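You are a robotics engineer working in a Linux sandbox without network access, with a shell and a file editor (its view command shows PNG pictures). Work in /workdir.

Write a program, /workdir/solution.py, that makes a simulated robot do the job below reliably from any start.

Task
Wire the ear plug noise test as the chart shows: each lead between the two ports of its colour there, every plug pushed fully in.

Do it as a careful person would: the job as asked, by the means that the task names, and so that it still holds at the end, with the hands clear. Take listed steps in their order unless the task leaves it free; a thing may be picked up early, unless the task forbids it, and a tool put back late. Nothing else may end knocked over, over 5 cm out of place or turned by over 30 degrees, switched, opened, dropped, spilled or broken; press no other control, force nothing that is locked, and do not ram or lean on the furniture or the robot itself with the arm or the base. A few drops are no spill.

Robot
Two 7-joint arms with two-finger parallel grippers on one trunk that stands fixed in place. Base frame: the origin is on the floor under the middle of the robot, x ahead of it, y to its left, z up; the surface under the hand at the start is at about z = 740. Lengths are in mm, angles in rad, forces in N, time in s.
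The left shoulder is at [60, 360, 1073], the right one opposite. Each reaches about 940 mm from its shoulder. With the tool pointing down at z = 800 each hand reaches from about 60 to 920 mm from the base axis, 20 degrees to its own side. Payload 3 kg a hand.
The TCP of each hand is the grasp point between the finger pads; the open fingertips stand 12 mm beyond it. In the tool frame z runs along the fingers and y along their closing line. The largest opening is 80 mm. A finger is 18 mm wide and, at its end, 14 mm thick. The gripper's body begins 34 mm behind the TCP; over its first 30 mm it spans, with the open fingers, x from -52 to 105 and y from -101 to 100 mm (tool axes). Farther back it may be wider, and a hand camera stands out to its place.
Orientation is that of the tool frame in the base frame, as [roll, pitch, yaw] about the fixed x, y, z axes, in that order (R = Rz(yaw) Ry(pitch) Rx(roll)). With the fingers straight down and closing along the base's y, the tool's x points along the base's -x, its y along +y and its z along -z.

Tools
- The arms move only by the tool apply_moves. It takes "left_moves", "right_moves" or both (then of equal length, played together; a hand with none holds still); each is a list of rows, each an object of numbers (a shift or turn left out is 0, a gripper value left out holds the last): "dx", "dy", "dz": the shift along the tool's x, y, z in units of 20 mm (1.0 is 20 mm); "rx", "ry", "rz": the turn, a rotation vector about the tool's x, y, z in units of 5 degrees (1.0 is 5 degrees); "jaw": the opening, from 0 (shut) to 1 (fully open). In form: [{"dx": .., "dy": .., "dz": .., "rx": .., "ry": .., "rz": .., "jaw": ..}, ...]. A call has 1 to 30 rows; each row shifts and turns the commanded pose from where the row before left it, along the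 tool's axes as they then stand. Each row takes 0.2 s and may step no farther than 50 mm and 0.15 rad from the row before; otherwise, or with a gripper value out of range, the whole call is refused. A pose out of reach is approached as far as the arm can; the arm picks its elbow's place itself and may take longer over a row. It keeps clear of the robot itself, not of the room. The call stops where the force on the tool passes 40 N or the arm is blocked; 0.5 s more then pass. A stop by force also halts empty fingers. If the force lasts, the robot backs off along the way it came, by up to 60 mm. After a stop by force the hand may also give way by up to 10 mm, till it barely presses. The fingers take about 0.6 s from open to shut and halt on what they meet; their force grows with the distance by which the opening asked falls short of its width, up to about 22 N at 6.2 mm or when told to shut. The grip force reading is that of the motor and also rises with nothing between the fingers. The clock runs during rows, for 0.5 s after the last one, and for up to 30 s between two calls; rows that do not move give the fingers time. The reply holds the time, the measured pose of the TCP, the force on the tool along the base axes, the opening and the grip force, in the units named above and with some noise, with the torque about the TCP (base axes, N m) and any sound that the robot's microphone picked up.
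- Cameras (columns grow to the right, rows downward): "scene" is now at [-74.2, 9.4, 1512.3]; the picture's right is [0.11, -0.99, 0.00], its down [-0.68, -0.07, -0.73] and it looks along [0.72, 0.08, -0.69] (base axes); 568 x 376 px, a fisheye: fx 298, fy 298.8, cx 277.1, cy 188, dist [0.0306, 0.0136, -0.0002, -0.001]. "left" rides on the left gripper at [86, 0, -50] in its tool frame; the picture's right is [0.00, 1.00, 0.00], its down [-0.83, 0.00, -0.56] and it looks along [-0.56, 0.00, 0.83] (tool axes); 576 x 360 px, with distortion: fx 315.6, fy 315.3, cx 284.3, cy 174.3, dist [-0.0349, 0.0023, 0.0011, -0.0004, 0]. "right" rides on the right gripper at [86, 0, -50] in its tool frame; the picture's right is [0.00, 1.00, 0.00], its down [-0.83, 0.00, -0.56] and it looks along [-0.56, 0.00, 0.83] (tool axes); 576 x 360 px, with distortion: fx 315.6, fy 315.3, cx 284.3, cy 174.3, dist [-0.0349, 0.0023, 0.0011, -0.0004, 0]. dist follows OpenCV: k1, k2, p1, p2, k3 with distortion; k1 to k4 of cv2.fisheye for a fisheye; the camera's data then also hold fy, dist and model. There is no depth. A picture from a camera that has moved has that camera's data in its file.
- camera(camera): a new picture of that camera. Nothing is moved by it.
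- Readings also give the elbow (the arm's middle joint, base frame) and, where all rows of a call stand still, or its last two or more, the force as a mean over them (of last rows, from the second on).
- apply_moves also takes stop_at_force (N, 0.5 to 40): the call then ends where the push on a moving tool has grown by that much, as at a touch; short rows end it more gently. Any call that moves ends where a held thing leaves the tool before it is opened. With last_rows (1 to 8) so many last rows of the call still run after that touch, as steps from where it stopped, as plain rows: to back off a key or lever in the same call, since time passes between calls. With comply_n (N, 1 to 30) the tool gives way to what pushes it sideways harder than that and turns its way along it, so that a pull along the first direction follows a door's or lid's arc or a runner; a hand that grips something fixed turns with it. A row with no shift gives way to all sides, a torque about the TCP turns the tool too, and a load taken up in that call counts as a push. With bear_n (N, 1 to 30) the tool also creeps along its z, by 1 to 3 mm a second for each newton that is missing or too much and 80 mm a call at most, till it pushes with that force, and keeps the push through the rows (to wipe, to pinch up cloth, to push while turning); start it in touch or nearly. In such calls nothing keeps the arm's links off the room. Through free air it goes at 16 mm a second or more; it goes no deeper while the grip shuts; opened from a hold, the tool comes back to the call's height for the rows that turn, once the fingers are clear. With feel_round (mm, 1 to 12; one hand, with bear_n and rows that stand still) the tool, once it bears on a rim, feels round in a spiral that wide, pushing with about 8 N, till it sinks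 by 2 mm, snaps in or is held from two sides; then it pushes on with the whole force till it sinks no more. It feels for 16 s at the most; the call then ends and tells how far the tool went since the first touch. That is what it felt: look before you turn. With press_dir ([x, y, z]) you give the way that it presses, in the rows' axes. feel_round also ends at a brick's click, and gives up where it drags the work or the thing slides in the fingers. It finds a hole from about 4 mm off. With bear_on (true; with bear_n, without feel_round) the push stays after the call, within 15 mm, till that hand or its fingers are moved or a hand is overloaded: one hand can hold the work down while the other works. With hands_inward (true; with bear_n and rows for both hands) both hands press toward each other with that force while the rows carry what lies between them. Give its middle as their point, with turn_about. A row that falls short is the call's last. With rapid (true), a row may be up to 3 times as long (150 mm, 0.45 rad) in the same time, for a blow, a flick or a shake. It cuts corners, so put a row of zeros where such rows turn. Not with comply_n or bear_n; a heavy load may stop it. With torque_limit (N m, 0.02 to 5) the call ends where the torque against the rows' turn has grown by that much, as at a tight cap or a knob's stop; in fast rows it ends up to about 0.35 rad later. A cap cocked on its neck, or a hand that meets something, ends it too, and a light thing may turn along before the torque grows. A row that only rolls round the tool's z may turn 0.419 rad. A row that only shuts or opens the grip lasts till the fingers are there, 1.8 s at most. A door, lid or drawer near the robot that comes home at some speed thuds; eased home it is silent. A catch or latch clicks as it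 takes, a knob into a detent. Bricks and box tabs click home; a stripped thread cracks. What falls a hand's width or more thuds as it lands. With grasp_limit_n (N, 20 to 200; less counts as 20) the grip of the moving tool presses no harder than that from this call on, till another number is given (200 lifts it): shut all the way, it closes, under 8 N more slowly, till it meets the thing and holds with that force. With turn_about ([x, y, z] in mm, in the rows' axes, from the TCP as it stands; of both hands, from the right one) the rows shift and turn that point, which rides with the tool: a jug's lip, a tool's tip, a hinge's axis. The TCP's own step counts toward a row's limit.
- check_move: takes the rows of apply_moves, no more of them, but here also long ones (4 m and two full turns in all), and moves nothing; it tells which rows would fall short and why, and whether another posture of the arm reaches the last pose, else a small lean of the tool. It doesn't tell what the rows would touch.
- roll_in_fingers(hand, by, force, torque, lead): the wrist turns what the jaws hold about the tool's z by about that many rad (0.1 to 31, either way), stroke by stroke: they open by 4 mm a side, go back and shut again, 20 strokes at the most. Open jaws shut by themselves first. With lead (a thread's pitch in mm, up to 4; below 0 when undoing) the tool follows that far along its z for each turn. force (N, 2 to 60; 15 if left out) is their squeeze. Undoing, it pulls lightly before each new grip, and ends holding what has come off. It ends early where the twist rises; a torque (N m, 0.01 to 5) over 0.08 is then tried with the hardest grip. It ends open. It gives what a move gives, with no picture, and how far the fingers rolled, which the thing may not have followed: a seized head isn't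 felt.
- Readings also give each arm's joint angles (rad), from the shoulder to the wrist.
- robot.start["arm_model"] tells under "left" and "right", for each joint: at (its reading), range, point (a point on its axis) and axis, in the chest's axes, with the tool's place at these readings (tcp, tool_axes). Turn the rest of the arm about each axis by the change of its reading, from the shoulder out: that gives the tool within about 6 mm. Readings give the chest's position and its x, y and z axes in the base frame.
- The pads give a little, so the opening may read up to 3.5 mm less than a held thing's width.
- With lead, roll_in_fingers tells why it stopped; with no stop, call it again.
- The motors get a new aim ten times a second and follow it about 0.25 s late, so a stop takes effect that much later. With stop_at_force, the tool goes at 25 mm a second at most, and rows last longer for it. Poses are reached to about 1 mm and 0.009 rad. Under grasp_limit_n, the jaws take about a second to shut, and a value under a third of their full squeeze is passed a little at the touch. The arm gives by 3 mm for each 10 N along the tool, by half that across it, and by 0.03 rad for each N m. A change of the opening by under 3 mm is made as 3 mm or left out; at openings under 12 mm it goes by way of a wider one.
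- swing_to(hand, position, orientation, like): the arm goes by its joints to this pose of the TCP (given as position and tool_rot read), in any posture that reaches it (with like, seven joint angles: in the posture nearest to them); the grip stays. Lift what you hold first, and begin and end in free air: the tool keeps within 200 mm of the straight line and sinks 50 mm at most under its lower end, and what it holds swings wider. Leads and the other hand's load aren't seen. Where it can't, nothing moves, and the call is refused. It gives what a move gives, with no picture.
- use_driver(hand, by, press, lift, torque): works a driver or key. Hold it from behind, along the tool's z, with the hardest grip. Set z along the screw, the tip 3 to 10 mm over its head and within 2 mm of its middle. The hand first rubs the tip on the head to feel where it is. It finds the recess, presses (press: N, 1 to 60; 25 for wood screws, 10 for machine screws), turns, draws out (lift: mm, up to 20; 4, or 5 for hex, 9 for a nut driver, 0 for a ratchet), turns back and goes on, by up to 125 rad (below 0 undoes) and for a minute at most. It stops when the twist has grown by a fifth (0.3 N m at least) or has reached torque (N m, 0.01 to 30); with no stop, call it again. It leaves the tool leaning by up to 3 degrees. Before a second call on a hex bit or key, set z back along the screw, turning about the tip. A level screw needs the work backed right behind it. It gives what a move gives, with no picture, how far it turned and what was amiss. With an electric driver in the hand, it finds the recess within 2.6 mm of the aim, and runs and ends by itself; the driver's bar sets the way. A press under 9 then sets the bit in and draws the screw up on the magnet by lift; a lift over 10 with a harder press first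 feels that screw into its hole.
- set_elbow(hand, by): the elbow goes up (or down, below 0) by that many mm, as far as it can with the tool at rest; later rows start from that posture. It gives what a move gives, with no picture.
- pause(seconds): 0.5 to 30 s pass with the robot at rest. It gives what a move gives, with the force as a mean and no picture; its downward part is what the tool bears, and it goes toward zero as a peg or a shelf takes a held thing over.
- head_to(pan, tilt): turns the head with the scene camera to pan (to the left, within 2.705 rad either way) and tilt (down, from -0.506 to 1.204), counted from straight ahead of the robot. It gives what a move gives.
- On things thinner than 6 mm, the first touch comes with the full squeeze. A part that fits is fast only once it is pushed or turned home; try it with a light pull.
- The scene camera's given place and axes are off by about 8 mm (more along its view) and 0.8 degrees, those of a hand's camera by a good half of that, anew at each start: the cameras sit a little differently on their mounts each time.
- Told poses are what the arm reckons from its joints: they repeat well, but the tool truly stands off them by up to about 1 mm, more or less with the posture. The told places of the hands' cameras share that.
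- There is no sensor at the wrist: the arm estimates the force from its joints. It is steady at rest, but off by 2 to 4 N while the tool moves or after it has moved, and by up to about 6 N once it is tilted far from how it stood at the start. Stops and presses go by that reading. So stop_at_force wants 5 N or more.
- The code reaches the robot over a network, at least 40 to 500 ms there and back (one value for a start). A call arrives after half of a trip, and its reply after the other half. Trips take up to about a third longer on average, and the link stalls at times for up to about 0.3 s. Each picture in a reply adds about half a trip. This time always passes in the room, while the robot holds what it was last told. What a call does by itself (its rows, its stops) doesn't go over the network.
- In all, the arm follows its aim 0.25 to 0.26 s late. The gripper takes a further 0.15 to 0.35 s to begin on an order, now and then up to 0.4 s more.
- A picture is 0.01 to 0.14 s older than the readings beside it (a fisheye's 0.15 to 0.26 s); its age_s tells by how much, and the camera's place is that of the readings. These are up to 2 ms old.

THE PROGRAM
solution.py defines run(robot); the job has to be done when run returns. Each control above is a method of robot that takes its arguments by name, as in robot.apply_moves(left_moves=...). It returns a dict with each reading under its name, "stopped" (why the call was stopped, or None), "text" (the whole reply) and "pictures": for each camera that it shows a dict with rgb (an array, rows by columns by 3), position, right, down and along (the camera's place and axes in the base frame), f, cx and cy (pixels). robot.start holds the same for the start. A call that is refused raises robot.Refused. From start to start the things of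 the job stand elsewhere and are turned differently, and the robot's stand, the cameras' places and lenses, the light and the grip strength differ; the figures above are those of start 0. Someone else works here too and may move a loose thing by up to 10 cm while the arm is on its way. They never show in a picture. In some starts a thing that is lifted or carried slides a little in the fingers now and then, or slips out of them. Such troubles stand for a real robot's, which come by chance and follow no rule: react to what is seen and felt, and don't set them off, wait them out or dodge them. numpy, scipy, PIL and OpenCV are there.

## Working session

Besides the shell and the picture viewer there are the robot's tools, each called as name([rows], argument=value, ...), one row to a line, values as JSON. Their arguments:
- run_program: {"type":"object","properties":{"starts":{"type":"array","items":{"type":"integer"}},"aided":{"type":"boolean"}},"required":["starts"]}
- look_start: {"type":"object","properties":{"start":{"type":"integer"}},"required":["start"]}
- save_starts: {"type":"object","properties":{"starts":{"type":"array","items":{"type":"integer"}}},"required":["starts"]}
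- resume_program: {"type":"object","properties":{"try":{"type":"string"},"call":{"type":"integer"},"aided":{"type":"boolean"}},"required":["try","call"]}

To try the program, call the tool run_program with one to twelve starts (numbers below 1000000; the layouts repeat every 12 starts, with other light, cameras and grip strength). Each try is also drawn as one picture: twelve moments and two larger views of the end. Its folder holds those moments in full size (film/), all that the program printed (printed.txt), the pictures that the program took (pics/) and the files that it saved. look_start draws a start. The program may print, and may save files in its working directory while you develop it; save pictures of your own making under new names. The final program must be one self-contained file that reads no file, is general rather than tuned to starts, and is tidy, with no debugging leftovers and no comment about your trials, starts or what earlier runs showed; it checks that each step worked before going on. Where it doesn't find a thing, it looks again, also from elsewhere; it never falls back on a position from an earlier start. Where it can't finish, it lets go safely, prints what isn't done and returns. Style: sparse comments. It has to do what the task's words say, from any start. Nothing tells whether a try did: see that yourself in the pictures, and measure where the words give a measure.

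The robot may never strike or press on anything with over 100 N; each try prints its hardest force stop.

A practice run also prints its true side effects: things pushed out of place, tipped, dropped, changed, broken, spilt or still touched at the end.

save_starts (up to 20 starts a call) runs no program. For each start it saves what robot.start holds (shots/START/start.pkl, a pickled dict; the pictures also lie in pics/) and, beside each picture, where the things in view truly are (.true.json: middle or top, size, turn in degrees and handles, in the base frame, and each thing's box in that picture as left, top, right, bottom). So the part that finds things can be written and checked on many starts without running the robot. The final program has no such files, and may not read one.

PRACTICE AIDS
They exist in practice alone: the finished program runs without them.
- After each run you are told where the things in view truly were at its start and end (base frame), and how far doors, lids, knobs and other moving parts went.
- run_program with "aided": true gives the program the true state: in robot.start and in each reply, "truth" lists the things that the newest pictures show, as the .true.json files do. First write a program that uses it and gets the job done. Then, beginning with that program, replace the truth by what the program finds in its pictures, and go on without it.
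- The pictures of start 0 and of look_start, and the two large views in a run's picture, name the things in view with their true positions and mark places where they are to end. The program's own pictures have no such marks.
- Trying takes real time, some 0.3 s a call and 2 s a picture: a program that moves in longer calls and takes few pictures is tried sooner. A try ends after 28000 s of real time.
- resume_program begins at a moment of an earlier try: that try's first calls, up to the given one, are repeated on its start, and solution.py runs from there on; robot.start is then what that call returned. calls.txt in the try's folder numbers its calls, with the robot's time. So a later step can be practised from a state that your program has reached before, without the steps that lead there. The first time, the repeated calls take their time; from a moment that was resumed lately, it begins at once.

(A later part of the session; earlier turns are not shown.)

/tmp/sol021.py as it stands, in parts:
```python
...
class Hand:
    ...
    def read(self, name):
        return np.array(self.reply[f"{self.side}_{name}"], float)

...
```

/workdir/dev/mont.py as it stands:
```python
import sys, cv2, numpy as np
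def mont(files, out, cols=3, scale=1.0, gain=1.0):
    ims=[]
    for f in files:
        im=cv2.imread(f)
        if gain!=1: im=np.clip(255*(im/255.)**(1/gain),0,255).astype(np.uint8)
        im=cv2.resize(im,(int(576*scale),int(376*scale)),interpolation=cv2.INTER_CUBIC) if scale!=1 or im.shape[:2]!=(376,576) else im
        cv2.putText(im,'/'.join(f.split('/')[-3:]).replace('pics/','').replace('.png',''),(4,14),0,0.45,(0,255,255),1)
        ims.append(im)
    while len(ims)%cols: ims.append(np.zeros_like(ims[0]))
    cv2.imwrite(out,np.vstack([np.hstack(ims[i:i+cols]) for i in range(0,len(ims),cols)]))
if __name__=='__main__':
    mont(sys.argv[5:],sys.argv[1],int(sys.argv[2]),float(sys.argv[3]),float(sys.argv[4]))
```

resume_program(try="021_start66", call=224)

```text
start 66: the program ran to its end; ended at 467 s after 12 calls; force stops 1, the hardest at 40 N; side effects: none; picture: runs/023_start66/film.png
truly, at the start (base frame, mm): yellow lead middle [681.0, 269.0, 743.0]; yellow plug middle [832.0, 445.0, 746.0], turned -42.0 degrees; yellow plug middle [533.0, 92.0, 746.0], turned 135.0 degrees; blue lead middle [684.0, 117.0, 743.0]; blue plug middle [850.0, 290.0, 747.0], turned 126.0 degrees; blue plug middle [518.0, -56.0, 748.0], turned -34.0 degrees; red lead middle [658.0, 167.0, 743.0]; red plug middle [834.0, 330.0, 747.0], turned 130.0 degrees; red plug middle [482.0, 4.0, 747.0], turned -36.0 degrees; green lead middle [615.0, 154.0, 747.0]; green plug middle [642.0, 99.0, 746.0], turned -55.0 degrees; green plug middle [467.0, 33.0, 746.0], turned -40.0 degrees; battery pack middle [579.0, -126.0, 784.0], turned -135.0 degrees; level meter middle [709.0, 6.0, 799.0], turned -135.0 degrees; wiring chart middle [844.0, -23.0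, 934.0], turned -135.0 degrees
truly, at the end (base frame, mm): yellow lead middle [681.0, 270.0, 743.0]; yellow plug middle [832.0, 445.0, 746.0], turned -33.0 degrees; yellow plug middle [533.0, 91.0, 746.0], turned 123.0 degrees; blue lead middle [618.0, 230.0, 754.0]; blue plug middle [831.0, 216.0, 779.0], turned -140.0 degrees; blue plug middle [424.0, 109.0, 748.0], turned 145.0 degrees; red lead middle [658.0, 167.0, 743.0]; red plug middle [834.0, 330.0, 748.0], turned 116.0 degrees; red plug middle [482.0, 4.0, 747.0], turned 123.0 degrees; green lead middle [584.0, 173.0, 748.0]; green plug middle [651.0, 86.0, 746.0], turned -24.0 degrees; green plug middle [469.0, 39.0, 746.0], turned -18.0 degrees; tone speaker middle [959.0, 246.0, 816.0], turned -135.0 degrees; test ear block middle [859.0, 145.0, 787.0], turned -135.0 degrees; wiring chart middle [844.0, -23.0, 934.0], turned -135.0 degrees; level meter middle [710.0, 5.0, 799.0], turned -135.0 degrees
[ 0.14 -0.14 -0.2 ] F [ 0.28 -2.4  -0.6 ] T [ 0.25  0.02 -0.21] [0.089, 0.688, -0.099, 1.175, -0.087, 1.426, -0.787] None 
[10.82  0.21 -0.5 ] F [-0.78 -2.76 -0.6 ] T [ 0.13 -0.09 -0.21] [0.094, 0.726, -0.096, 1.11, -0.086, 1.454, -0.78] None 
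[13.08  0.07 -0.4 ] F [-0.64 -2.19 -0.5 ] T [ 0.15 -0.15 -0.14] [0.096, 0.733, -0.096, 1.096, -0.086, 1.459, -0.778] None 
[14.42  0.42 -0.3 ] F [-0.28 -2.97  0.4 ] T [ 0.24 -0.06 -0.12] [0.096, 0.74, -0.096, 1.086, -0.086, 1.464, -0.778] None 
[16.62 -0.07 -0.5 ] F [-0.78 -3.32  0.2 ] T [ 0.34 -0.17 -0.18] [0.098, 0.747, -0.094, 1.073, -0.084, 1.47, -0.777] None 
[18.67  0.71  0.  ] F [-1.48 -3.61 -0.5 ] T [ 0.35 -0.18 -0.19] [0.098, 0.757, -0.094, 1.054, -0.084, 1.478, -0.775] None 
[21.21  0.28  0.  ] F [-1.91 -3.89 -0.6 ] T [ 0.24 -0.18 -0.2 ] [0.099, 0.766, -0.093, 1.04, -0.084, 1.484, -0.773] None 
[23.33 -0.14 -0.4 ] F [-1.56 -3.68 -0.2 ] T [ 0.18 -0.14 -0.33] [0.099, 0.775, -0.093, 1.026, -0.084, 1.491, -0.771] None 
[24.96  0.35 -0.1 ] F [-2.55 -3.39 -0.3 ] T [ 0.14 -0.24 -0.28] [0.101, 0.784, -0.093, 1.011, -0.082, 1.496, -0.771] None
```

```bash
cd /workdir && sed -n 196,226p runs/021_start66/calls.txt | tr '\n' ';'; echo; ls runs/021_start66/pics | sort -n | grep png | sed -n 40,48p | tr '\n' ' '; grep -n "MAP\|picture 4[0-9]" runs/021_start66/log.txt | head -24 | tr '\n' ';'
```

```text
196 417.2 s apply_moves;197 417.5 s camera;198 419.3 s apply_moves;199 420.2 s apply_moves;200 424.7 s apply_moves;201 426.8 s apply_moves;202 427.8 s apply_moves;203 429.0 s apply_moves;204 431.2 s apply_moves;205 431.4 s camera;206 433.5 s apply_moves;207 434.4 s apply_moves;208 436.6 s swing_to;209 436.9 s camera;210 439.2 s swing_to;211 439.4 s camera;212 441.2 s swing_to;213 441.5 s camera;214 444.4 s apply_moves;215 444.7 s camera;216 446.1 s apply_moves;217 446.4 s camera;218 447.5 s check_move;219 449.8 s apply_moves;220 450.2 s camera;221 451.8 s camera;222 453.9 s apply_moves;223 454.9 s apply_moves;224 456.6 s swing_to;225 456.9 s camera;226 459.2 s swing_to;
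201_left.png 202_left.png 206_left.png 212_left.png 214_left.png 216_left.png 221_left.png 234_left.png 243_left.png 121:MAP map01_survey clock 181.9;130:MAP map02_close clock 190.7;154:MAP map03_survey clock 247.3;158:MAP map04_close clock 251.6;183:MAP map05_survey clock 304.5;190:MAP map06_close clock 310.8;225:  picture 40 left;227:  picture 41 left;229:  picture 42 left;230:MAP map07_survey clock 381.9;236:  picture 43 left;237:MAP map08_close clock 388.6;250:  picture 44 left;262:  picture 45 left;266:  picture 46 left;268:  picture 47 left;270:  picture 48 left;273:  picture 49 left;279:MAP map09_survey clock 446.1;283:MAP map10_close clock 449.8;294:MAP map11_survey clock 461.4;298:MAP map12_close clock 466.1;310:MAP map13_survey clock 479.3;314:MAP map14_close clock 484.8;
```

resume_program(try="021_start66", call=200)

```text
start 66: the program ran to its end; ended at 433 s after 12 calls; force stops 1, the hardest at 40 N; side effects: blue lead a is still touched; picture: runs/024_start66/film.png
truly, at the start (base frame, mm): yellow lead middle [681.0, 269.0, 743.0]; yellow plug middle [832.0, 445.0, 746.0], turned -42.0 degrees; yellow plug middle [533.0, 92.0, 746.0], turned 135.0 degrees; blue lead middle [684.0, 117.0, 743.0]; blue plug middle [850.0, 290.0, 747.0], turned 126.0 degrees; blue plug middle [518.0, -56.0, 748.0], turned -34.0 degrees; red lead middle [658.0, 167.0, 743.0]; red plug middle [834.0, 330.0, 747.0], turned 130.0 degrees; red plug middle [482.0, 4.0, 747.0], turned -36.0 degrees; green lead middle [615.0, 154.0, 747.0]; green plug middle [642.0, 99.0, 746.0], turned -55.0 degrees; green plug middle [467.0, 33.0, 746.0], turned -40.0 degrees; battery pack middle [579.0, -126.0, 784.0], turned -135.0 degrees; level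 meter middle [709.0, 6.0, 799.0], turned -135.0 degrees; wiring chart middle [844.0, -23.0, 934.0], turned -135.0 degrees
truly, at the end (base frame, mm): yellow lead middle [681.0, 270.0, 743.0]; yellow plug middle [533.0, 91.0, 746.0], turned 119.0 degrees; blue lead middle [616.0, 232.0, 757.0]; blue plug middle [828.0, 220.0, 782.0], turned -117.0 degrees; blue plug middle [424.0, 109.0, 748.0], turned 145.0 degrees; red lead middle [658.0, 167.0, 743.0]; red plug middle [834.0, 330.0, 748.0], turned 116.0 degrees; red plug middle [482.0, 4.0, 747.0], turned 123.0 degrees; green lead middle [584.0, 173.0, 747.0]; green plug middle [651.0, 86.0, 746.0], turned -24.0 degrees; green plug middle [469.0, 39.0, 746.0], turned -18.0 degrees; test ear block middle [859.0, 145.0, 787.0], turned -135.0 degrees; tone speaker middle [959.0, 246.0, 816.0], turned -135.0 degrees; level meter middle [710.0, 5.0, 799.0], turned -135.0 degrees; wiring chart middle [844.0, -23.0, 934.0], turned -135.0 degrees; battery pack middle [580.0, -127.0, 784.0], turned -135.0 degrees
[-0.07 -0.07  0.1 ] F [-1.63 -2.76  1.5 ] T [ 0.04 -0.28 -0.01] [-0.045, 0.932, 0.248, 1.553, 0.55, 0.297, -1.223] None 
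[ 8.63  0.14 -1.3 ] F [-5.59 -1.91  0.1 ] T [-0.13 -0.15 -0.12] [-0.023, 0.951, 0.23, 1.515, 0.536, 0.314, -1.196] None 
[12.16 -0.28 -1.3 ] F [-2.83 -0.99 -2.1 ] T [-0.15 -0.16 -0.17] [-0.016, 0.956, 0.225, 1.503, 0.532, 0.318, -1.187] None 
[14.21 -0.21 -0.7 ] F [-2.47 -2.19 -1.8 ] T [-0.11 -0.28 -0.16] [-0.012, 0.96, 0.225, 1.496, 0.531, 0.319, -1.185] None 
[16.12 -0.14 -0.7 ] F [-3.11 -2.4  -3.1 ] T [-0.08 -0.42 -0.1 ] [-0.009, 0.963, 0.222, 1.489, 0.529, 0.323, -1.18] None 
[16.83 -0.14 -0.3 ] F [-6.22 -2.83 -3.  ] T [-0.04 -0.42 -0.07] [-0.009, 0.965, 0.222, 1.485, 0.527, 0.325, -1.178] None 
[17.32 -0.07 -0.5 ] F [-11.53  -5.87  -0.6 ] T [ 0.04 -0.45 -0.08] [-0.009, 0.969, 0.222, 1.48, 0.527, 0.326, -1.178] None 
[17.39 -0.   -0.4 ] F [-14.07  -5.59  -1.3 ] T [ 0.03 -0.38 -0.08] [-0.005, 0.969, 0.218, 1.48, 0.525, 0.33, -1.173] None 
[17.75  0.21 -0.5 ] F [-21.14  -8.27   0.1 ] T [ 0.02 -0.39 -0.17] [-0.003, 0.97, 0.216, 1.473, 0.522, 0.337, -1.171] None
```

```bash
cd /workdir && ls runs/024_start66/pics; python3 dev/mont.py /tmp/m.png 2 1 1.4 $(ls runs/024_start66/pics/*left.png | tail -1) $(python3 - <<'EOF'
import glob
r='/workdir/runs/021_start66'
fs=[f for f in sorted(glob.glob(r+'/pics/*.png'),key=lambda f:int(f.split('/')[-1].split('_')[0])) if not f.split('/')[-1].startswith('000')]
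print(fs[42],fs[43],fs[44])
EOF
)
```

```text
249_left.json
249_left.png
251_scene.json
251_scene.png
```

View /tmp/m.png

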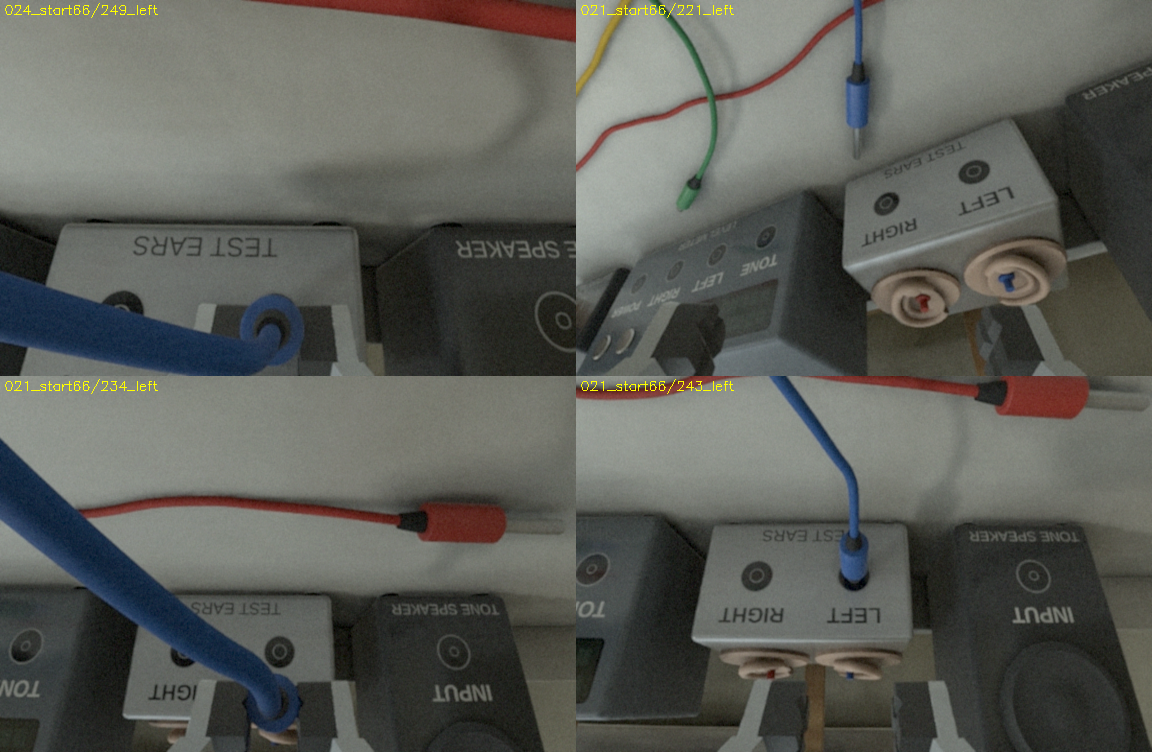

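```bash
cd /workdir && cat > solution.py <<'EOF'
import numpy as np
from scipy.spatial.transform import Rotation
def run(robot):
    np.set_printoptions(precision=2, suppress=True, linewidth=200)
    r = robot.start
    R = Rotation.from_euler("xyz", r["left_tool_rot"]).as_matrix()
    inward = np.array([0.7071, -0.7071, 0]); left = np.array([0.7071, 0.7071, 0]); B = np.array([inward, left, [0, 0, 1]])
    p0 = np.array([844.8, 201.6, 780.4])
    def show(r):
        c = robot.camera(camera="left")
        t = [x for x in c["truth"] if 'blue plug' in str(x)]
        print(B @ (np.array(r["left_position"]) - p0), 'F', B @ r["left_contact_force"], r["left_opening"], r["left_grip_force"], r.get("heard"), (r["stopped"] or '')[:60], [B @ (np.array(x['middle']) - p0) for x in t])
        return t
    print(show(robot.pause(seconds=0.5)))
    def mv(d, n):
        s = R.T @ (inward * d) / 20 / n
        return robot.apply_moves(left_moves=[dict(dx=s[0], dy=s[1], dz=s[2])] * n + [{}] * 2)
    for i in range(10):
        r = mv(3, 1); show(r)
        if r["stopped"]: break
EOF
```

```text
(no output)
```

resume_program(try="021_start66", call=200, aided=true)

```text
start 66: the program crashed; ended at 419 s after 2 calls; force stops 0; side effects: blue lead a is still touched; picture: runs/025_start66/film.png
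truly, at the start (base frame, mm): yellow lead middle [681.0, 269.0, 743.0]; yellow plug middle [832.0, 445.0, 746.0], turned -42.0 degrees; yellow plug middle [533.0, 92.0, 746.0], turned 135.0 degrees; blue lead middle [684.0, 117.0, 743.0]; blue plug middle [850.0, 290.0, 747.0], turned 126.0 degrees; blue plug middle [518.0, -56.0, 748.0], turned -34.0 degrees; red lead middle [658.0, 167.0, 743.0]; red plug middle [834.0, 330.0, 747.0], turned 130.0 degrees; red plug middle [482.0, 4.0, 747.0], turned -36.0 degrees; green lead middle [615.0, 154.0, 747.0]; green plug middle [642.0, 99.0, 746.0], turned -55.0 degrees; green plug middle [467.0, 33.0, 746.0], turned -40.0 degrees; battery pack middle [579.0, -126.0, 784.0], turned -135.0 degrees; level meter middle [709.0, 6.0, 799.0], turned -135.0 degrees; wiring chart middle [844.0, -23.0, 934.0], turned -135.0 degrees
truly, at the end (base frame, mm): yellow lead middle [681.0, 270.0, 743.0]; yellow plug middle [533.0, 91.0, 746.0], turned 119.0 degrees; blue lead middle [608.0, 243.0, 755.0]; blue plug middle [815.0, 232.0, 783.0], turned -136.0 degrees; blue plug middle [422.0, 110.0, 748.0], turned 144.0 degrees; red lead middle [658.0, 167.0, 743.0]; red plug middle [834.0, 330.0, 748.0], turned 116.0 degrees; red plug middle [482.0, 4.0, 747.0], turned 123.0 degrees; green lead middle [583.0, 173.0, 747.0]; green plug middle [650.0, 86.0, 746.0], turned -24.0 degrees; green plug middle [470.0, 39.0, 746.0], turned -18.0 degrees; test ear block middle [859.0, 145.0, 787.0], turned -135.0 degrees; tone speaker middle [959.0, 246.0, 816.0], turned -135.0 degrees; level meter middle [710.0, 5.0, 799.0], turned -135.0 degrees; wiring chart middle [844.0, -23.0, 934.0], turned -135.0 degrees; battery pack middle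 [580.0, -127.0, 784.0], turned -135.0 degrees
Traceback (most recent call last):
  File "solution.py", line 14, in run
    print(show(robot.pause(seconds=0.5)))
          ~~~~^^^^^^^^^^^^^^^^^^^^^^^^^^
  File "solution.py", line 12, in show
    print(B @ (np.array(r["left_position"]) - p0), 'F', B @ r["left_contact_force"], r["left_opening"], r["left_grip_force"], r.get("heard"), (r["stopped"] or '')[:60], [B @ (np.array(x['middle']) - p0) for x in t])
                                                                                                                                                                                        ~^^^^^^^^^^
KeyError: 'middle'
```

```bash
cd /workdir && python3 - <<'EOF'
s=open('solution.py').read()
s=s.replace("[B @ (np.array(x['middle']) - p0) for x in t])","[{k:(B @ (np.array(v) - p0) if isinstance(v,list) and len(v)==3 and k!='size' and 'size' not in k else v) for k,v in x.items() if 'box' not in k and k!='name'} for x in t][:1])")
open('solution.py','w').write(s)
EOF
```

```text
(no output)
```

resume_program(try="021_start66", call=200, aided=true)

```text
start 66: the program ran to its end; ended at 437 s after 22 calls; force stops 0; side effects: blue lead a is still touched; picture: runs/026_start66/film.png
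truly, at the start (base frame, mm): yellow lead middle [681.0, 269.0, 743.0]; yellow plug middle [832.0, 445.0, 746.0], turned -42.0 degrees; yellow plug middle [533.0, 92.0, 746.0], turned 135.0 degrees; blue lead middle [684.0, 117.0, 743.0]; blue plug middle [850.0, 290.0, 747.0], turned 126.0 degrees; blue plug middle [518.0, -56.0, 748.0], turned -34.0 degrees; red lead middle [658.0, 167.0, 743.0]; red plug middle [834.0, 330.0, 747.0], turned 130.0 degrees; red plug middle [482.0, 4.0, 747.0], turned -36.0 degrees; green lead middle [615.0, 154.0, 747.0]; green plug middle [642.0, 99.0, 746.0], turned -55.0 degrees; green plug middle [467.0, 33.0, 746.0], turned -40.0 degrees; battery pack middle [579.0, -126.0, 784.0], turned -135.0 degrees; level meter middle [709.0, 6.0, 799.0], turned -135.0 degrees; wiring chart middle [844.0, -23.0, 934.0], turned -135.0 degrees
truly, at the end (base frame, mm): yellow lead middle [681.0, 270.0, 743.0]; yellow plug middle [533.0, 91.0, 746.0], turned 119.0 degrees; blue lead middle [619.0, 229.0, 756.0]; blue plug middle [833.0, 215.0, 781.0], turned -127.0 degrees; blue plug middle [424.0, 109.0, 748.0], turned 145.0 degrees; red lead middle [658.0, 167.0, 743.0]; red plug middle [834.0, 330.0, 748.0], turned 116.0 degrees; red plug middle [482.0, 4.0, 747.0], turned 123.0 degrees; green lead middle [584.0, 173.0, 748.0]; green plug middle [651.0, 86.0, 746.0], turned -24.0 degrees; green plug middle [469.0, 39.0, 746.0], turned -18.0 degrees; test ear block middle [859.0, 145.0, 787.0], turned -135.0 degrees; tone speaker middle [959.0, 246.0, 816.0], turned -135.0 degrees; level meter middle [710.0, 5.0, 799.0], turned -135.0 degrees; wiring chart middle [844.0, -23.0, 934.0], turned -135.0 degrees; battery pack middle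 [580.0, -127.0, 784.0], turned -135.0 degrees
[-49.43   0.92  10.6 ] F [-1.63 -2.76  1.5 ] 14.0 24.8 None  [{'centre': array([-42.57,   0.42,   2.6 ]), 'size': [15.0, 15.0, 70.0], 'yaw': -136.0, 'tilt': 90, 'foot_top_z': [774.0, 792.0]}]
[{'name': 'blue plug', 'centre': [815.0, 232.0, 783.0], 'size': [15.0, 15.0, 70.0], 'yaw': -136.0, 'tilt': 90, 'foot_top_z': [774.0, 792.0]}, {'name': 'blue plug', 'centre': [422.0, 110.0, 748.0], 'size': [15.0, 15.0, 70.0], 'yaw': 144.0, 'tilt': 90, 'foot_top_z': [738.0, 757.0]}]
[-46.17   0.92  10.6 ] F [-0.92 -1.34  1.7 ] 14.0 25.2 None  [{'centre': array([-39.03,   1.13,   2.6 ]), 'size': [15.0, 15.0, 70.0], 'yaw': -136.0, 'tilt': 90, 'foot_top_z': [774.0, 792.0]}]
[-42.71   1.13  10.1 ] F [-0.71 -0.57  2.5 ] 14.0 24.8 None  [{'centre': array([-36.2 ,   1.13,   2.6 ]), 'size': [15.0, 15.0, 70.0], 'yaw': -136.0, 'tilt': 90, 'foot_top_z': [774.0, 792.0]}]
[-41.08   1.34   9.4 ] F [-4.53 -0.99  0.8 ] 14.0 24.8 None  [{'centre': array([-34.79,   1.13,   1.6 ]), 'size': [15.0, 15.0, 70.0], 'yaw': -135.0, 'tilt': 90, 'foot_top_z': [773.0, 791.0]}]
[-36.63   0.42   9.3 ] F [-1.2  -0.78 -2.  ] 14.0 25.1 None  [{'centre': array([-29.84,   0.42,   1.6 ]), 'size': [15.0, 15.0, 70.0], 'yaw': -123.0, 'tilt': 87, 'foot_top_z': [771.0, 792.0]}]
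[-33.8    0.71  10.  ] F [-0.64 -3.61 -1.8 ] 14.0 24.9 None  [{'centre': array([-27.01,   0.42,   1.6 ]), 'size': [15.0, 15.0, 70.0], 'yaw': -118.0, 'tilt': 86, 'foot_top_z': [771.0, 793.0]}]
[-32.67   0.99   9.5 ] F [-5.09 -4.95  0.3 ] 14.0 25.2 None  [{'centre': array([-25.6 ,   0.42,   1.6 ]), 'size': [15.0, 15.0, 70.0], 'yaw': -119.0, 'tilt': 87, 'foot_top_z': [771.0, 793.0]}]
[-31.04   0.92   9.4 ] F [-9.69 -5.73 -0.6 ] 14.0 25.5 None  [{'centre': array([-24.18,   0.42,   0.6 ]), 'size': [15.0, 15.0, 70.0], 'yaw': -122.0, 'tilt': 87, 'foot_top_z': [771.0, 792.0]}]
[-27.22   0.92   8.5 ] F [-8.63 -4.67 -2.6 ] 14.0 25.0 None  [{'centre': array([-20.65,   1.13,   0.6 ]), 'size': [15.0, 15.0, 70.0], 'yaw': -127.0, 'tilt': 88, 'foot_top_z': [771.0, 791.0]}]
[-24.82   0.78   8.6 ] F [-10.25  -6.01  -3.9 ] 14.0 25.0 None  [{'centre': array([-18.53,   0.42,   0.6 ]), 'size': [15.0, 15.0, 70.0], 'yaw': -127.0, 'tilt': 88, 'foot_top_z': [771.0, 791.0]}]
[-24.68   0.78   8.6 ] F [-17.47  -7.99  -2.6 ] 14.0 25.0 None  [{'centre': array([-17.82,   1.13,   0.6 ]), 'size': [15.0, 15.0, 70.0], 'yaw': -127.0, 'tilt': 88, 'foot_top_z': [771.0, 791.0]}]
```

```bash
cd /workdir && cp /tmp/sol021.py solution.py; grep -n "def push_home" -A22 old/src_019b/i_job.py | cut -c1-220; grep -h "stop_at_force': 2[6-9]" runs/01[5-9]*/log.txt runs/020*/log.txt | grep "TOUCH" | cut -c1-160; grep -h "  push \[" runs/01[5-9]*/log.txt runs/020*/log.txt | wc -l
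```

```text
439:    def push_home(self, socket, snaps):
440-        """Pushes a plug that has entered its socket until one more snap is heard, then lets go of it."""
441-        hand, inward = self.hand, heading(socket.device.deg)
442-        seat = hand.place + ((self.holding_pose(socket, 0).place - hand.place) @ inward) * inward
443-        socket.filled = True
444-        for extra in (4, 7, 11, 16):
445-            stray = hand.place - seat - ((hand.place - seat) @ inward) * inward
446-            if hand.snaps > snaps or hand.feel(((seat - hand.pose.place) @ inward + extra) * inward - stray, 28, step=5):
447-                break
448-            log('  push', np.array([inward, heading(socket.device.deg + 90), UP]) @ (hand.place - seat), hand.reply.get('heard'), 'F', np.array([inward, heading(socket.device.deg + 90), UP]) @ hand.read('contact_forc
449-        socket.home, slid = hand.snaps > snaps, (hand.place - seat) @ inward - 4
450-        if socket.home and slid > 0:
451-            socket.device.face = socket.device.face + slid * inward
452-        if slid > 2 and not all(s.filled for s in socket.device.sockets):
453-            self.lost = socket.device
454-        hand.stay()
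455-        hand.feel(-1.0 * inward, 26)
456-        hand.grip(grip_opening(socket.kind) + 4)
457-        hand.go(shifted(hand.pose, 28 * UP - 18 * inward), shifted(hand.pose, 70 * UP - 45 * inward), step=15)
458-        self.picture()  #DBG
459-        if not socket.home:
460-            raise Setback(f"the {socket.colour} plug did not seat in the {socket.name} socket")
461-
   play 6 {'stop_at_force': 28} [599.5  83.8 786.5] F [ 4.9 -1.3  0.9] op 13.9 q [ 0.1  0.7  0.5  1.8  2.3 -0.1 -2.7]  stopped in row 6 (left hand): TOUCH; the 
   play 6 {'stop_at_force': 28} [603.8  18.1 787. ] F [-2.3  0.5  2.1] op 13.9 q [ 0.2  0.8  0.5  1.8  1.9 -0.2 -2.2]  stopped in row 6 (left hand): TOUCH; the 
   play 6 {'stop_at_force': 28} [777.5 176.  788.6] F [ 6.3 -4.7 -1.1] op 13.9 q [-0.3  1.   0.5  1.7 -0.4  0.2 -0.5]  stopped in row 6 (left hand): TOUCH; the 
231
```

```bash
cd /workdir && for r in runs/020_* runs/021_*; do echo $r $(ls -l --time-style=+%H:%M:%S $r/map01*.pkl | awk '{print $6}') $(ls -lt --time-style=+%H:%M:%S $r/*.pkl | head -1 | awk '{print $6}') $(ls $r/pics/*.png | wc -l) $(tail -1 $r/calls.txt) $(ls -l --time-style=+%H:%M:%S $r/pics/00*left.png | head -1| awk '{print $6}'); done; nproc; python3 -c "import mujoco" 2>&1 | tail -1; which gcc g++ cc clang; python3 -c "import numba" 2>&1 | tail -1
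```

```text
runs/020_start45 02:36:51 03:11:34 206 843 1325.6 s swing_to 00:00:00
runs/020_start49 02:36:40 03:14:59 195 782 1303.9 s camera 00:00:00
runs/020_start52 02:36:50 03:01:05 117 556 944.3 s camera 00:00:00
runs/020_start54 02:35:24 03:04:20 195 856 1326.2 s swing_to 00:00:00
runs/021_start57 03:57:25 04:32:05 131 580 1072.4 s camera 00:00:00
runs/021_start61 03:57:39 04:45:10 172 744 1441.8 s camera 00:00:00
runs/021_start66 03:55:13 04:49:39 281 1027 1881.0 s swing_to 00:00:00
2
ModuleNotFoundError: No module named 'numba'which: no gcc in (/usr/local/sbin:/usr/local/bin:/usr/sbin:/usr/bin:/sbin:/bin)
which: no g++ in (/usr/local/sbin:/usr/local/bin:/usr/sbin:/usr/bin:/sbin:/bin)
which: no cc in (/usr/local/sbin:/usr/local/bin:/usr/sbin:/usr/bin:/sbin:/bin)
which: no clang in (/usr/local/sbin:/usr/local/bin:/usr/sbin:/usr/bin:/sbin:/bin)
```

```bash
cd /workdir && python3 -c "import mujoco; print(mujoco.__version__)"; python3 -m pip list 2>/dev/null | head -60 | tr -s ' ' | tr '\n' ';'; free -g | head -2
```

```text
3.10.0
               total        used        free      shared  buff/cache   available
Mem:               3           0           3           0           0           3
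```

```bash
cd /workdir && cat dev/t30.py dev/off.py; cat dev/t31.py; ls runs | tr '\n' ' '
```

```text
exec(open('/workdir/dev/lay12.py').read().split("if __name__")[0])
import time
class H:
    def can_reach(self,p): return True
for s in map(int,sys.argv[1:]):
    M=layout(s); b=M.bench
    J=Job.__new__(Job); J.bench,J.table,J.hand=b,M,H(); J.limits=M.limits()
    J.failures,J.presses,J.tried=Counter(),Counter(),defaultdict(list); J.order=[]
    t=time.time()
    order=sorted({p.colour for p in M.plugs},key=J.turn)
    c=J.choose()
    print(s,'order',[(k,round(J.turn(k)[3])) for k in order],'%.1fs'%(time.time()-t))
    print('   ',' '.join('%s(%.0f,%.0f,%.0f)%s'%(p.colour[0],b.left(p.middle),b.out(p.middle),wrap(p.deg-b.deg),'G' if plan_grip(M,p) is not None else '') for p in M.plugs))
    if c is None: print('   NONE'); continue
    p,st=c
    if isinstance(st,Pinch):
        lay=st.lay; d=lay.deg+180*(not st.forward); q=lay.place+(st.overhang+25)*heading(d)
        print('    wiring',J.order[0],'fetch',p.colour,'(%.0f,%.0f)'%(b.left(p.middle),b.out(p.middle)),'over',st.overhang,'cost %.1f'%st.cost,'REGRIP'*bool(st.regrip),'to (%.0f,%.0f,%.0f)'%(b.left(q),b.out(q),wrap(d-b.deg)))
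    else: print('    wiring',J.order[0],'grip',p.colour,'(%.0f,%.0f)'%(b.left(p.middle),b.out(p.middle)),J.socket_for(p).name)
import sys,glob,json,re,importlib.util,pickle
import numpy as np, cv2
np.set_printoptions(precision=2,suppress=True,linewidth=200)
src=''.join(open(f).read() for f in sorted(glob.glob('/workdir/src/*.py')))
open('/tmp/all.py','w').write(src)
exec(compile(src,'/tmp/all.py','exec'))
def load(path,mount):
    path=path.replace('.png','')
    d=json.load(open(path+'.json')); d['rgb']=cv2.imread(path+'.png')[...,::-1].copy()
    return View(d,mount)
def save(f,im): cv2.imwrite(f,np.ascontiguousarray(np.clip(im,0,255).astype(np.uint8)[...,::-1]) if im.ndim==3 else im)
def truth(s):
    T={}
    for c in ['scene','left','right']:
        for t in json.load(open('/workdir/shots/%d/pics/000_%s.true.json'%(s%12,c)))['things']:
            if 'size' in t: T[(t['name'],tuple(t['centre']))]=t
    return list(T.values())
def tile(ims,cols):
    h=max(i.shape[0] for i in ims); w=max(i.shape[1] for i in ims)
    ims=[np.pad(i,((0,h-i.shape[0]),(0,w-i.shape[1]),(0,0))) for i in ims]
    while len(ims)%cols: ims.append(np.zeros_like(ims[0]))
    return np.vstack([np.hstack(ims[i:i+cols]) for i in range(0,len(ims),cols)])
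COL=dict(red=(255,0,0),yellow=(255,255,0),green=(0,255,0),blue=(0,120,255))
def drawmap(M):
    im=np.zeros(M.points.shape,np.float32)
    for i,v in enumerate(M.sources): im[M.source==i]=v.sample(v.rgb,M.points[M.source==i])*.7*M.seen[M.source==i][:,None]
    for k in PIGMENTS: im[M.gaps[k]==0]=np.array(COL[k])*.75
    im[M.gap_aloft==0]=im[M.gap_aloft==0]*.6+100
    im=np.ascontiguousarray(im.astype(np.uint8))
    I=lambda p: tuple(int(round(x)) for x in M.cell(p))
    for p in M.plugs:
        cv2.arrowedLine(im,I(p.middle),I(p.middle+50*heading(p.deg)),(255,255,255),1)
        for q in p.cable[::2]: cv2.circle(im,I(q),1,(255,255,255),-1)
    return im
def bench008(s):
    P=np.load('dev/ports%d.npy'%s); m=np.array([t for t in truth(s) if t['name']=='level meter'][0]['centre'])
    if len(P)==7: P=np.vstack([at_height(m+340*heading(45)+52*heading(135),780.5),P])
    b=Bench(at_height(P.mean(0),740),-45.); i=0
    for d in b.devices:
        p=P[i:i+len(d.sockets)]; i+=len(p); d.face=p.mean(0); d.deg=bearing(p[0]-p[-1])-90 if len(p)>1 else -45
    b.align()
    for so,c in zip(b.sockets,'yellow blue red yellow blue red green green'.split()): so.colour=c
    return b
def runpics(run):
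    r=glob.glob('/workdir/runs/%s*'%run)[0]; L=open(r+'/log.txt').read()
    mount=np.array(eval(re.findall(r'mount (\[.*\])',L)[0]))
    fs=[f for f in sorted(glob.glob(r+'/pics/*.png'),key=lambda f:int(f.split('/')[-1].split('_')[0])) if not f.split('/')[-1].startswith('000')]
    return r,L,mount,fs
def state(run,n,filled=None):
    """bench and views of map number n"""
    r,L,mount,fs=runpics(run)
    st=pickle.load(open(glob.glob(r+'/map%02d*.pkl'%n)[0],'rb'))
    b=Bench(st['middle'],st['deg'])
    for d,(f,deg) in zip(b.devices,st['devices']): d.face,d.deg=f,deg
    for s,(c,f,h) in zip(b.sockets,st['sockets']): s.colour,s.filled,s.home=c,f,h
    return b,[load(fs[i-1],mount) for i in st['views']],st
# what would the job choose at these maps?  t31.py run n n ...
exec(open('/workdir/dev/off.py').read())
import time
class H:
    def can_reach(self,p): return True
def job_at(run,n):
    b,views,st=state(run,n)
    M=TableMap(b,views[:3],views[3] if len(views)>3 else None)
    J=Job.__new__(Job); J.bench,J.table,J.hand,J.limits=b,M,H(),st['limits']
    J.failures,J.presses,J.tried=Counter(),Counter(),defaultdict(list); J.order=st.get('order',[st.get('wiring')])
    return J
def say(J,c):
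    b=J.bench
    if c is None: return 'NONE'
    p,st=c; t='%s(%.0f,%.0f)'%(p.colour,b.left(p.middle),b.out(p.middle))
    if isinstance(st,Pinch):
        lay=st.lay; d=lay.deg+180*(not st.forward); q=lay.place+(st.overhang+25)*heading(d)
        return 'fetch %s over %d tilt %d cost %.1f %s to (%.0f,%.0f,%.0f)'%(t,st.overhang,st.pose.tilt,st.cost,'REGRIP'*bool(st.regrip),b.left(q),b.out(q),wrap(d-b.deg))
    return 'grip %s -> %s'%(t,J.socket_for(p).name)
if __name__=='__main__':
  ims=[]
  for a in sys.argv[1:]:
    if '_' in a: run=a; continue
    t=time.time(); J=job_at(run,int(a)); c=J.choose(); b,M=J.bench,J.table
    print(run,a,' '.join('%s(%.0f,%.0f)%s%s'%(p.colour[0],b.left(p.middle),b.out(p.middle),'?'*(not p.score),'E%d'%M.enclosed(p) if M.enclosed(p) else '') for p in M.plugs),'|',''.join(k[0] for k in J.order),say(J,c),'%.1fs'%(time.time()-t))
    im=drawmap(M); I=lambda p: tuple(int(round(x)) for x in M.cell(p))
    for g in M.loops.values(): im[(g>0)&(g<1.5)]=(255,0,255)
    if c and isinstance(c[1],Pinch):
        st=c[1]; d=st.lay.deg+180*(not st.forward); q=st.lay.place+(st.overhang+25)*heading(d)
        cv2.circle(im,I(st.pose.place),8,(255,0,255),2); cv2.arrowedLine(im,I(q-25*heading(d)),I(q+25*heading(d)),(0,255,255),2)
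    cv2.putText(im,run[4:]+' '+a,(150,330),0,0.7,(255,255,255),2); ims.append(im[:340,130:1000])
  save('/tmp/m.png',cv2.resize(tile(ims,2),None,fx=.8,fy=.8,interpolation=cv2.INTER_AREA))
002_start1 003_start0 004_start0 005_start0 006_start0 007_start0 008_start0 008_start1 008_start10 008_start11 008_start2 008_start3 008_start4 008_start5 008_start6 008_start7 008_start8 008_start9 009_start3 010_start4 011_start4 012_start4 013_start5 014_start5 015_start0 015_start5 016_start12 016_start16 016_start17 016_start18 017_start0 017_start1 017_start16 017_start18 018_start22 018_start28 018_start30 019_start33 019_start34 019_start40 019_start42 020_start45 020_start49 020_start52 020_start54 021_start57 021_start61 021_start66 022_start66 023_start66 024_start66 025_start66 026_start66 
```

```bash
cd /workdir && cat dev/lay12.py; timeout 500 python3 dev/lay12.py go
```

```text
exec(open('/workdir/dev/off.py').read())
RAIL=[505,505,555,555,555,505,555,605,605,505,555,605]
def layout(s):
    fs=sorted(glob.glob('runs/008_start%d/pics/*_left.png'%s))[1:]
    mount=np.load('dev/mount%d.npy'%s); b=bench008(s); views=[load(f,mount) for f in fs[:3]]
    old=[(d.face,d.deg) for d in b.devices]
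    if s==2: b.devices[0].face=b.devices[0].face+60*heading(45)
    for d in b.devices: d.face=d.face+(RAIL[s]-d.depth-d.face@heading(-45))*heading(-45); d.deg=-45
    b.align(); new=[(d.face,d.deg) for d in b.devices]
    for d,o in zip(b.devices,old): d.face,d.deg=o
    M=TableMap(b,views)
    for d,o in zip(b.devices,new): d.face,d.deg=o
    return M
if __name__=='__main__' and len(sys.argv)>1:
  out=[]
  for s in range(12):
    M=layout(s); b=M.bench; im=np.zeros(M.points.shape,np.float32)
    for i,v in enumerate(M.sources): im[M.source==i]=v.sample(v.rgb,M.points[M.source==i])
    im=np.ascontiguousarray(np.clip(im*190/np.percentile(im,80),0,255).astype(np.uint8)); I=lambda p: tuple(int(round(x)) for x in M.cell(p))
    for d in b.devices: cv2.polylines(im,[np.array([I(c) for c in d.block.corners()[[0,2,6,4]]])],True,(255,0,255),1)
    for k in b.sockets: cv2.circle(im,I(k.place),4,COL[k.colour],-1)
    for o in (100,200,300): cv2.line(im,(0,o+40),(1040,o+40),(0,0,0),1)
    for p in M.plugs:
        g=plan_grip(M,p)
        if g is not None: cv2.circle(im,I(g.place),9,(255,255,255),2)
    cv2.putText(im,str(s),(950,80),0,1,(0,0,0),2)
    print(s,' '.join('%s(%.0f,%.0f)'%(p.colour[0],b.left(p.middle),b.out(p.middle)) for p in sorted(M.plugs,key=lambda p:(b.left(p.middle)>-50,b.out(p.middle)))))
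    out.append(cv2.resize(im[25:360,130:1030],None,fx=.75,fy=.75,interpolation=cv2.INTER_AREA))
  save('/tmp/m.png',tile(out,2))
0 r(-120,40) b(-280,74) g(-217,157) y(-143,187) r(339,46) b(178,51) g(242,150) y(316,160)
1 y(-95,39) r(-139,71) b(-265,122) g(-194,158) b(183,30) r(318,61) y(345,170) g(250,222)
2 r(-217,81) b(-348,96) y(-265,180) g(-364,210) b(107,61) r(240,110) y(191,155) g(94,171)
3 b(-277,51) r(-183,124) g(-274,157) y(-122,182) b(182,64) r(275,149) g(185,169) y(337,198)
4 b(-259,39) r(-244,101) g(-301,161) y(-184,222) b(201,55) r(216,107) g(159,158) y(273,177)
5 b(-222,62) r(-278,95) y(-172,169) g(-302,178) b(237,66) r(181,119) y(287,165) g(156,224)
6 b(-251,38) g(-64,65) r(-236,106) y(-146,135) g(-237,137) b(208,60) r(224,100) y(310,184)
7 b(-291,75) r(-194,91) g(-288,140) y(-249,194) b(169,77) r(265,106) g(171,137) y(210,191)
8 r(-143,38) b(-260,87) g(-168,146) y(-187,183) r(314,79) b(199,81) g(291,156) y(271,204)
9 b(-275,72) r(-290,111) g(-170,138) y(-267,201) b(184,51) r(169,98) g(288,168) y(193,209)
10 b(-236,36) r(-268,92) y(-113,191) g(-265,211) b(222,81) r(192,110) y(339,112) g(194,177)
11 b(-283,92) r(-143,107) g(-285,167) y(-125,185) b(172,32) r(314,74) g(173,143) y(333,160)
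```

View /tmp/m.png

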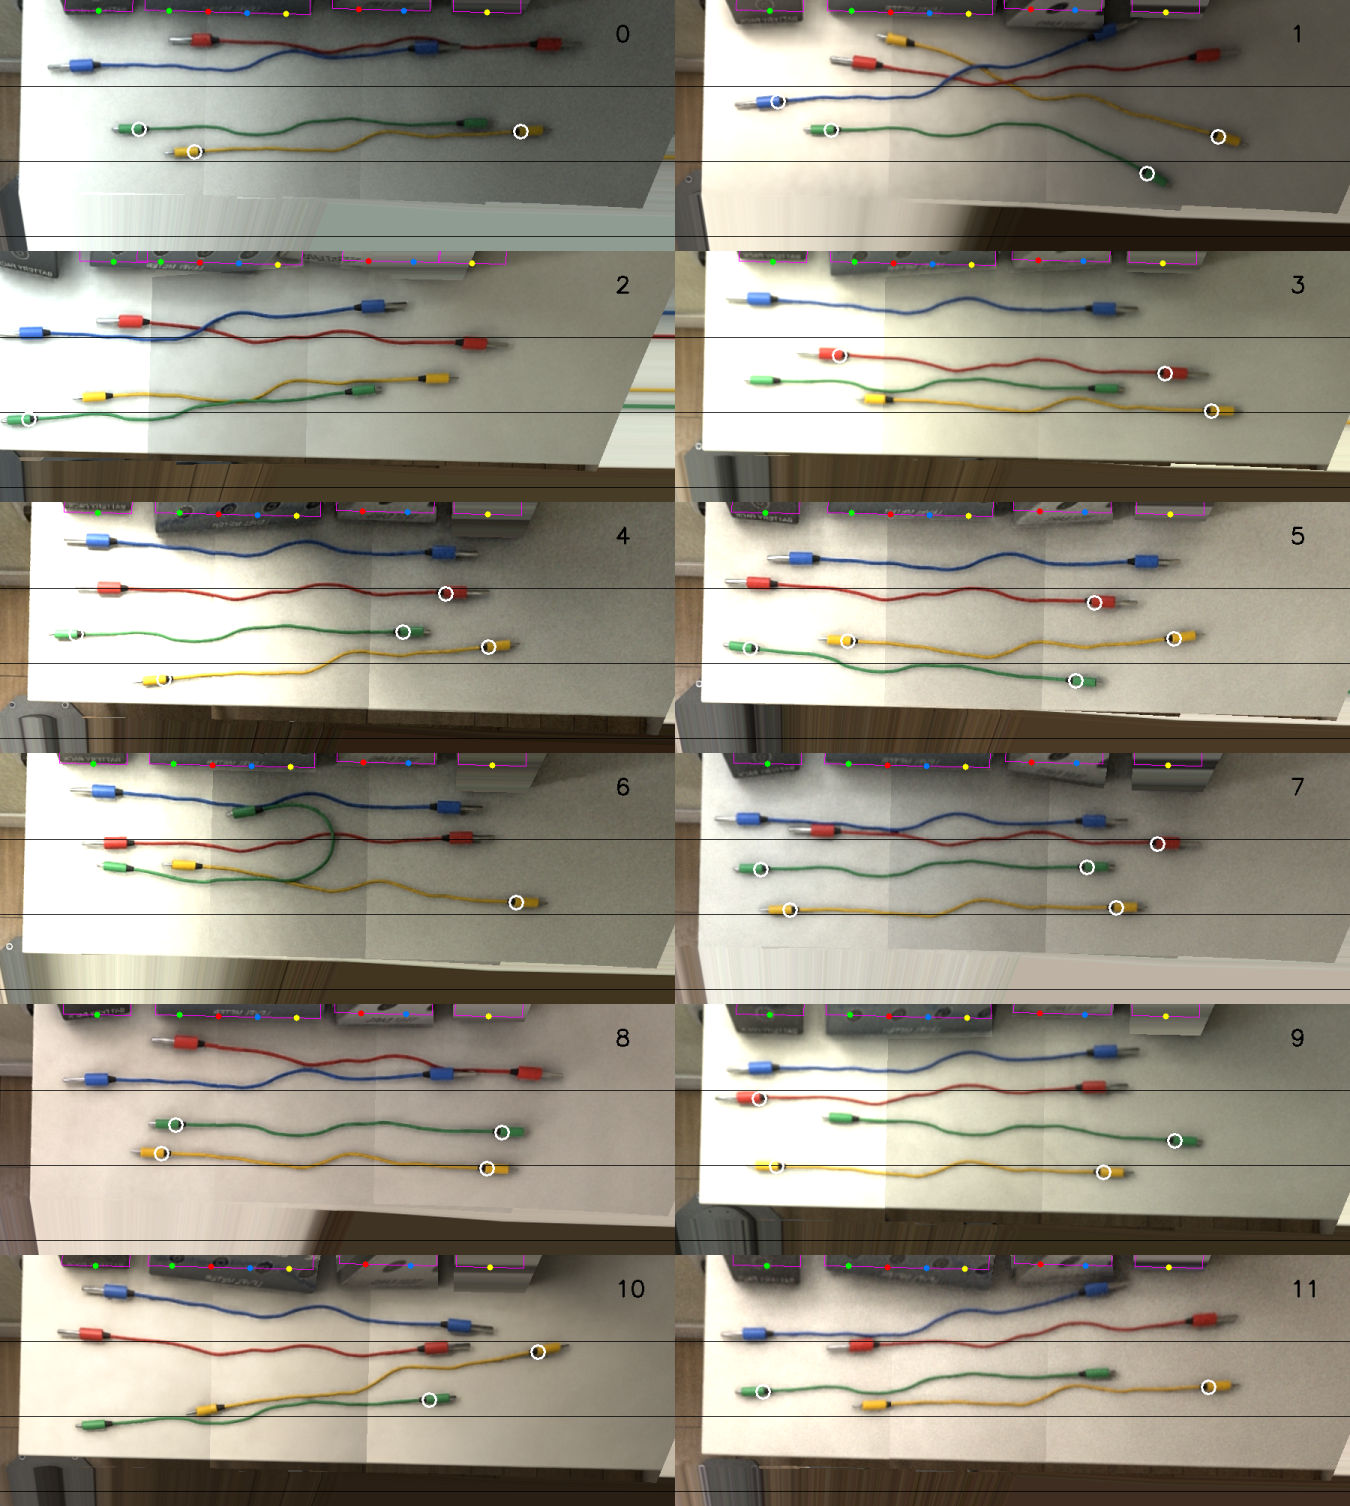

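```bash
cd /workdir && grep -h "shut in" runs/021*/log.txt | sort | uniq -c | sort -k5,5 -k6,6n | awk '{printf "%s %s %s>%s (x%s); ", $4,$5,$6,$7,$1}'; echo; timeout 550 python3 dev/t30.py 0 1 2 3 4 5 6 7 8 9 10 11 2>&1 | grep -v "^    [a-z](" ; grep "shut in" log.txt | tail -30 | awk '{printf "%s %s %s>%s; ", $3,$4,$5,$6}'
```

```text
red -133.0 2.2>7.8 (x1); yellow -145.0 0.0>0.3 (x1); yellow -145.0 0.0>0.4 (x2); yellow -145.0 0.0>0.2 (x5); yellow -145.0 0.1>0.4 (x1); yellow -145.0 1.0>1.0 (x1); yellow -146.0 0.0>0.2 (x2); green -171.0 1.0>1.0 (x1); green -172.0 1.0>1.0 (x2); green -172.0 1.1>1.1 (x1); green -175.0 1.0>1.0 (x1); green -181.0 1.0>1.0 (x1); green -188.0 0.0>0.0 (x1); red -235.0 1.3>1.3 (x3); red -235.0 1.5>1.5 (x1); green -236.0 0.8>0.8 (x1); green -55.0 3.9>inf (x1); green -57.0 inf>inf (x1); green -62.0 inf>inf (x2); green -62.0 1.8>1.8 (x1); green -62.0 8.1>17.0 (x1); green -63.0 inf>inf (x1); green -63.0 1.7>1.7 (x1); green -63.0 1.8>1.8 (x1); green -63.0 3.2>3.4 (x1); yellow -84.0 2.0>2.7 (x1); yellow -84.0 2.0>2.6 (x2); yellow -84.0 2.4>3.6 (x1); yellow -85.0 2.0>2.7 (x1); yellow -88.0 1.2>inf (x1); red 167.0 1.3>1.6 (x2); red 168.0 1.2>1.7 (x1); red 224.0 1.2>1.5 (x1); red 224.0 1.3>1.5 (x1); red 225.0 1.3>1.5 (x1); red 225.0 1.6>1.6 (x1); yellow 236.0 0.2>0.2 (x2); yellow 236.0 0.3>0.3 (x2); red 322.0 2.1>2.1 (x1); red 332.0 2.0>2.0 (x1); red 333.0 2.0>2.0 (x1); red 343.0 1.9>1.9 (x1); yellow 359.0 3.4>3.4 (x1); yellow 359.0 3.5>3.5 (x1); red 361.0 1.9>1.9 (x1); 
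0 order [('red', 0), ('blue', 1), ('green', 1), ('yellow', 1)] 2.2s
    wiring red fetch red (339,46) over 32.0 cost 3.6  to (220,100,49)
1 order [('blue', 0), ('red', 1), ('green', 1), ('yellow', 1)] 0.4s
    wiring blue fetch blue (183,30) over 24.0 cost 4.1  to (110,186,59)
2 order [('blue', 0), ('red', 1), ('green', 1), ('yellow', 1)] 0.8s
    wiring blue fetch blue (107,61) over 28.0 cost 4.9  to (66,216,90)
3 order [('blue', 0), ('red', 1), ('green', 1), ('yellow', 1)] 1.1s
    wiring blue fetch blue (-277,51) over -35.0 cost 3.4  to (-190,205,-77)
4 order [('blue', 0), ('red', 1), ('green', 1), ('yellow', 1)] 1.4s
    wiring blue fetch blue (-259,39) over 48.0 cost 6.6  to (-255,204,-108)
5 order [('blue', 0), ('red', 1), ('yellow', 1), ('green', 1)] 2.0s
    wiring blue fetch blue (-222,62) over 48.0 cost 4.5  to (-234,138,-99)
6 order [('blue', 0), ('red', 1), ('green', 1), ('yellow', 1)] 3.1s
    wiring blue fetch blue (-251,38) over 68.0 cost 5.0  to (-202,188,-91)
7 order [('blue', 0), ('red', 1), ('green', 1), ('yellow', 1)] 2.0s
    wiring blue fetch red (-194,91) over 104.0 cost 8.5  to (-148,232,-92)
8 order [('red', 0), ('blue', 1), ('green', 1), ('yellow', 1)] 2.0s
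    wiring red fetch blue (199,81) over 88.0 cost 8.6  to (139,236,91)
9 order [('blue', 0), ('red', 1), ('green', 1), ('yellow', 1)] 2.5s
    wiring blue fetch blue (184,51) over 32.0 cost 6.4  to (11,118,35)
10 order [('blue', 0), ('red', 1), ('yellow', 1), ('green', 1)] 2.0s
    wiring blue fetch blue (-236,36) over 60.0 cost 4.3  to (-214,141,-95)
11 order [('blue', 0), ('red', 1), ('green', 1), ('yellow', 1)] 2.6s
    wiring blue fetch blue (172,32) over 36.0 cost 4.2  to (133,208,91)
red -143.0 2.0>2.0; red 314.0 2.0>2.9; green 173.0 1.0>1.6; red 170.0 1.4>2.2; green -170.0 1.0>1.0; green -170.0 1.0>1.0; green -170.0 0.0>0.0; green -62.0 1.4>1.7; yellow -142.0 0.0>0.2; red -251.0 2.1>6.6; green 242.0 1.0>1.0; blue 178.0 12.0>12.8; blue -280.0 1.4>1.4; red -244.0 1.2>1.2; red 181.0 0.0>0.2; red -278.0 1.8>1.8; green -64.0 3.2>3.4; green -237.0 0.8>0.8; red 224.0 1.4>1.4; red -236.0 1.2>1.2; yellow -146.0 1.0>1.0; red -194.0 4.6>11.1; blue 199.0 5.5>11.8; red 169.0 1.3>2.0; green -170.0 1.0>1.0; red 192.0 1.4>2.2; red -268.0 1.4>1.4; red -143.0 2.0>2.0; red 314.0 2.0>2.9; green 173.0 1.0>1.6; 
```

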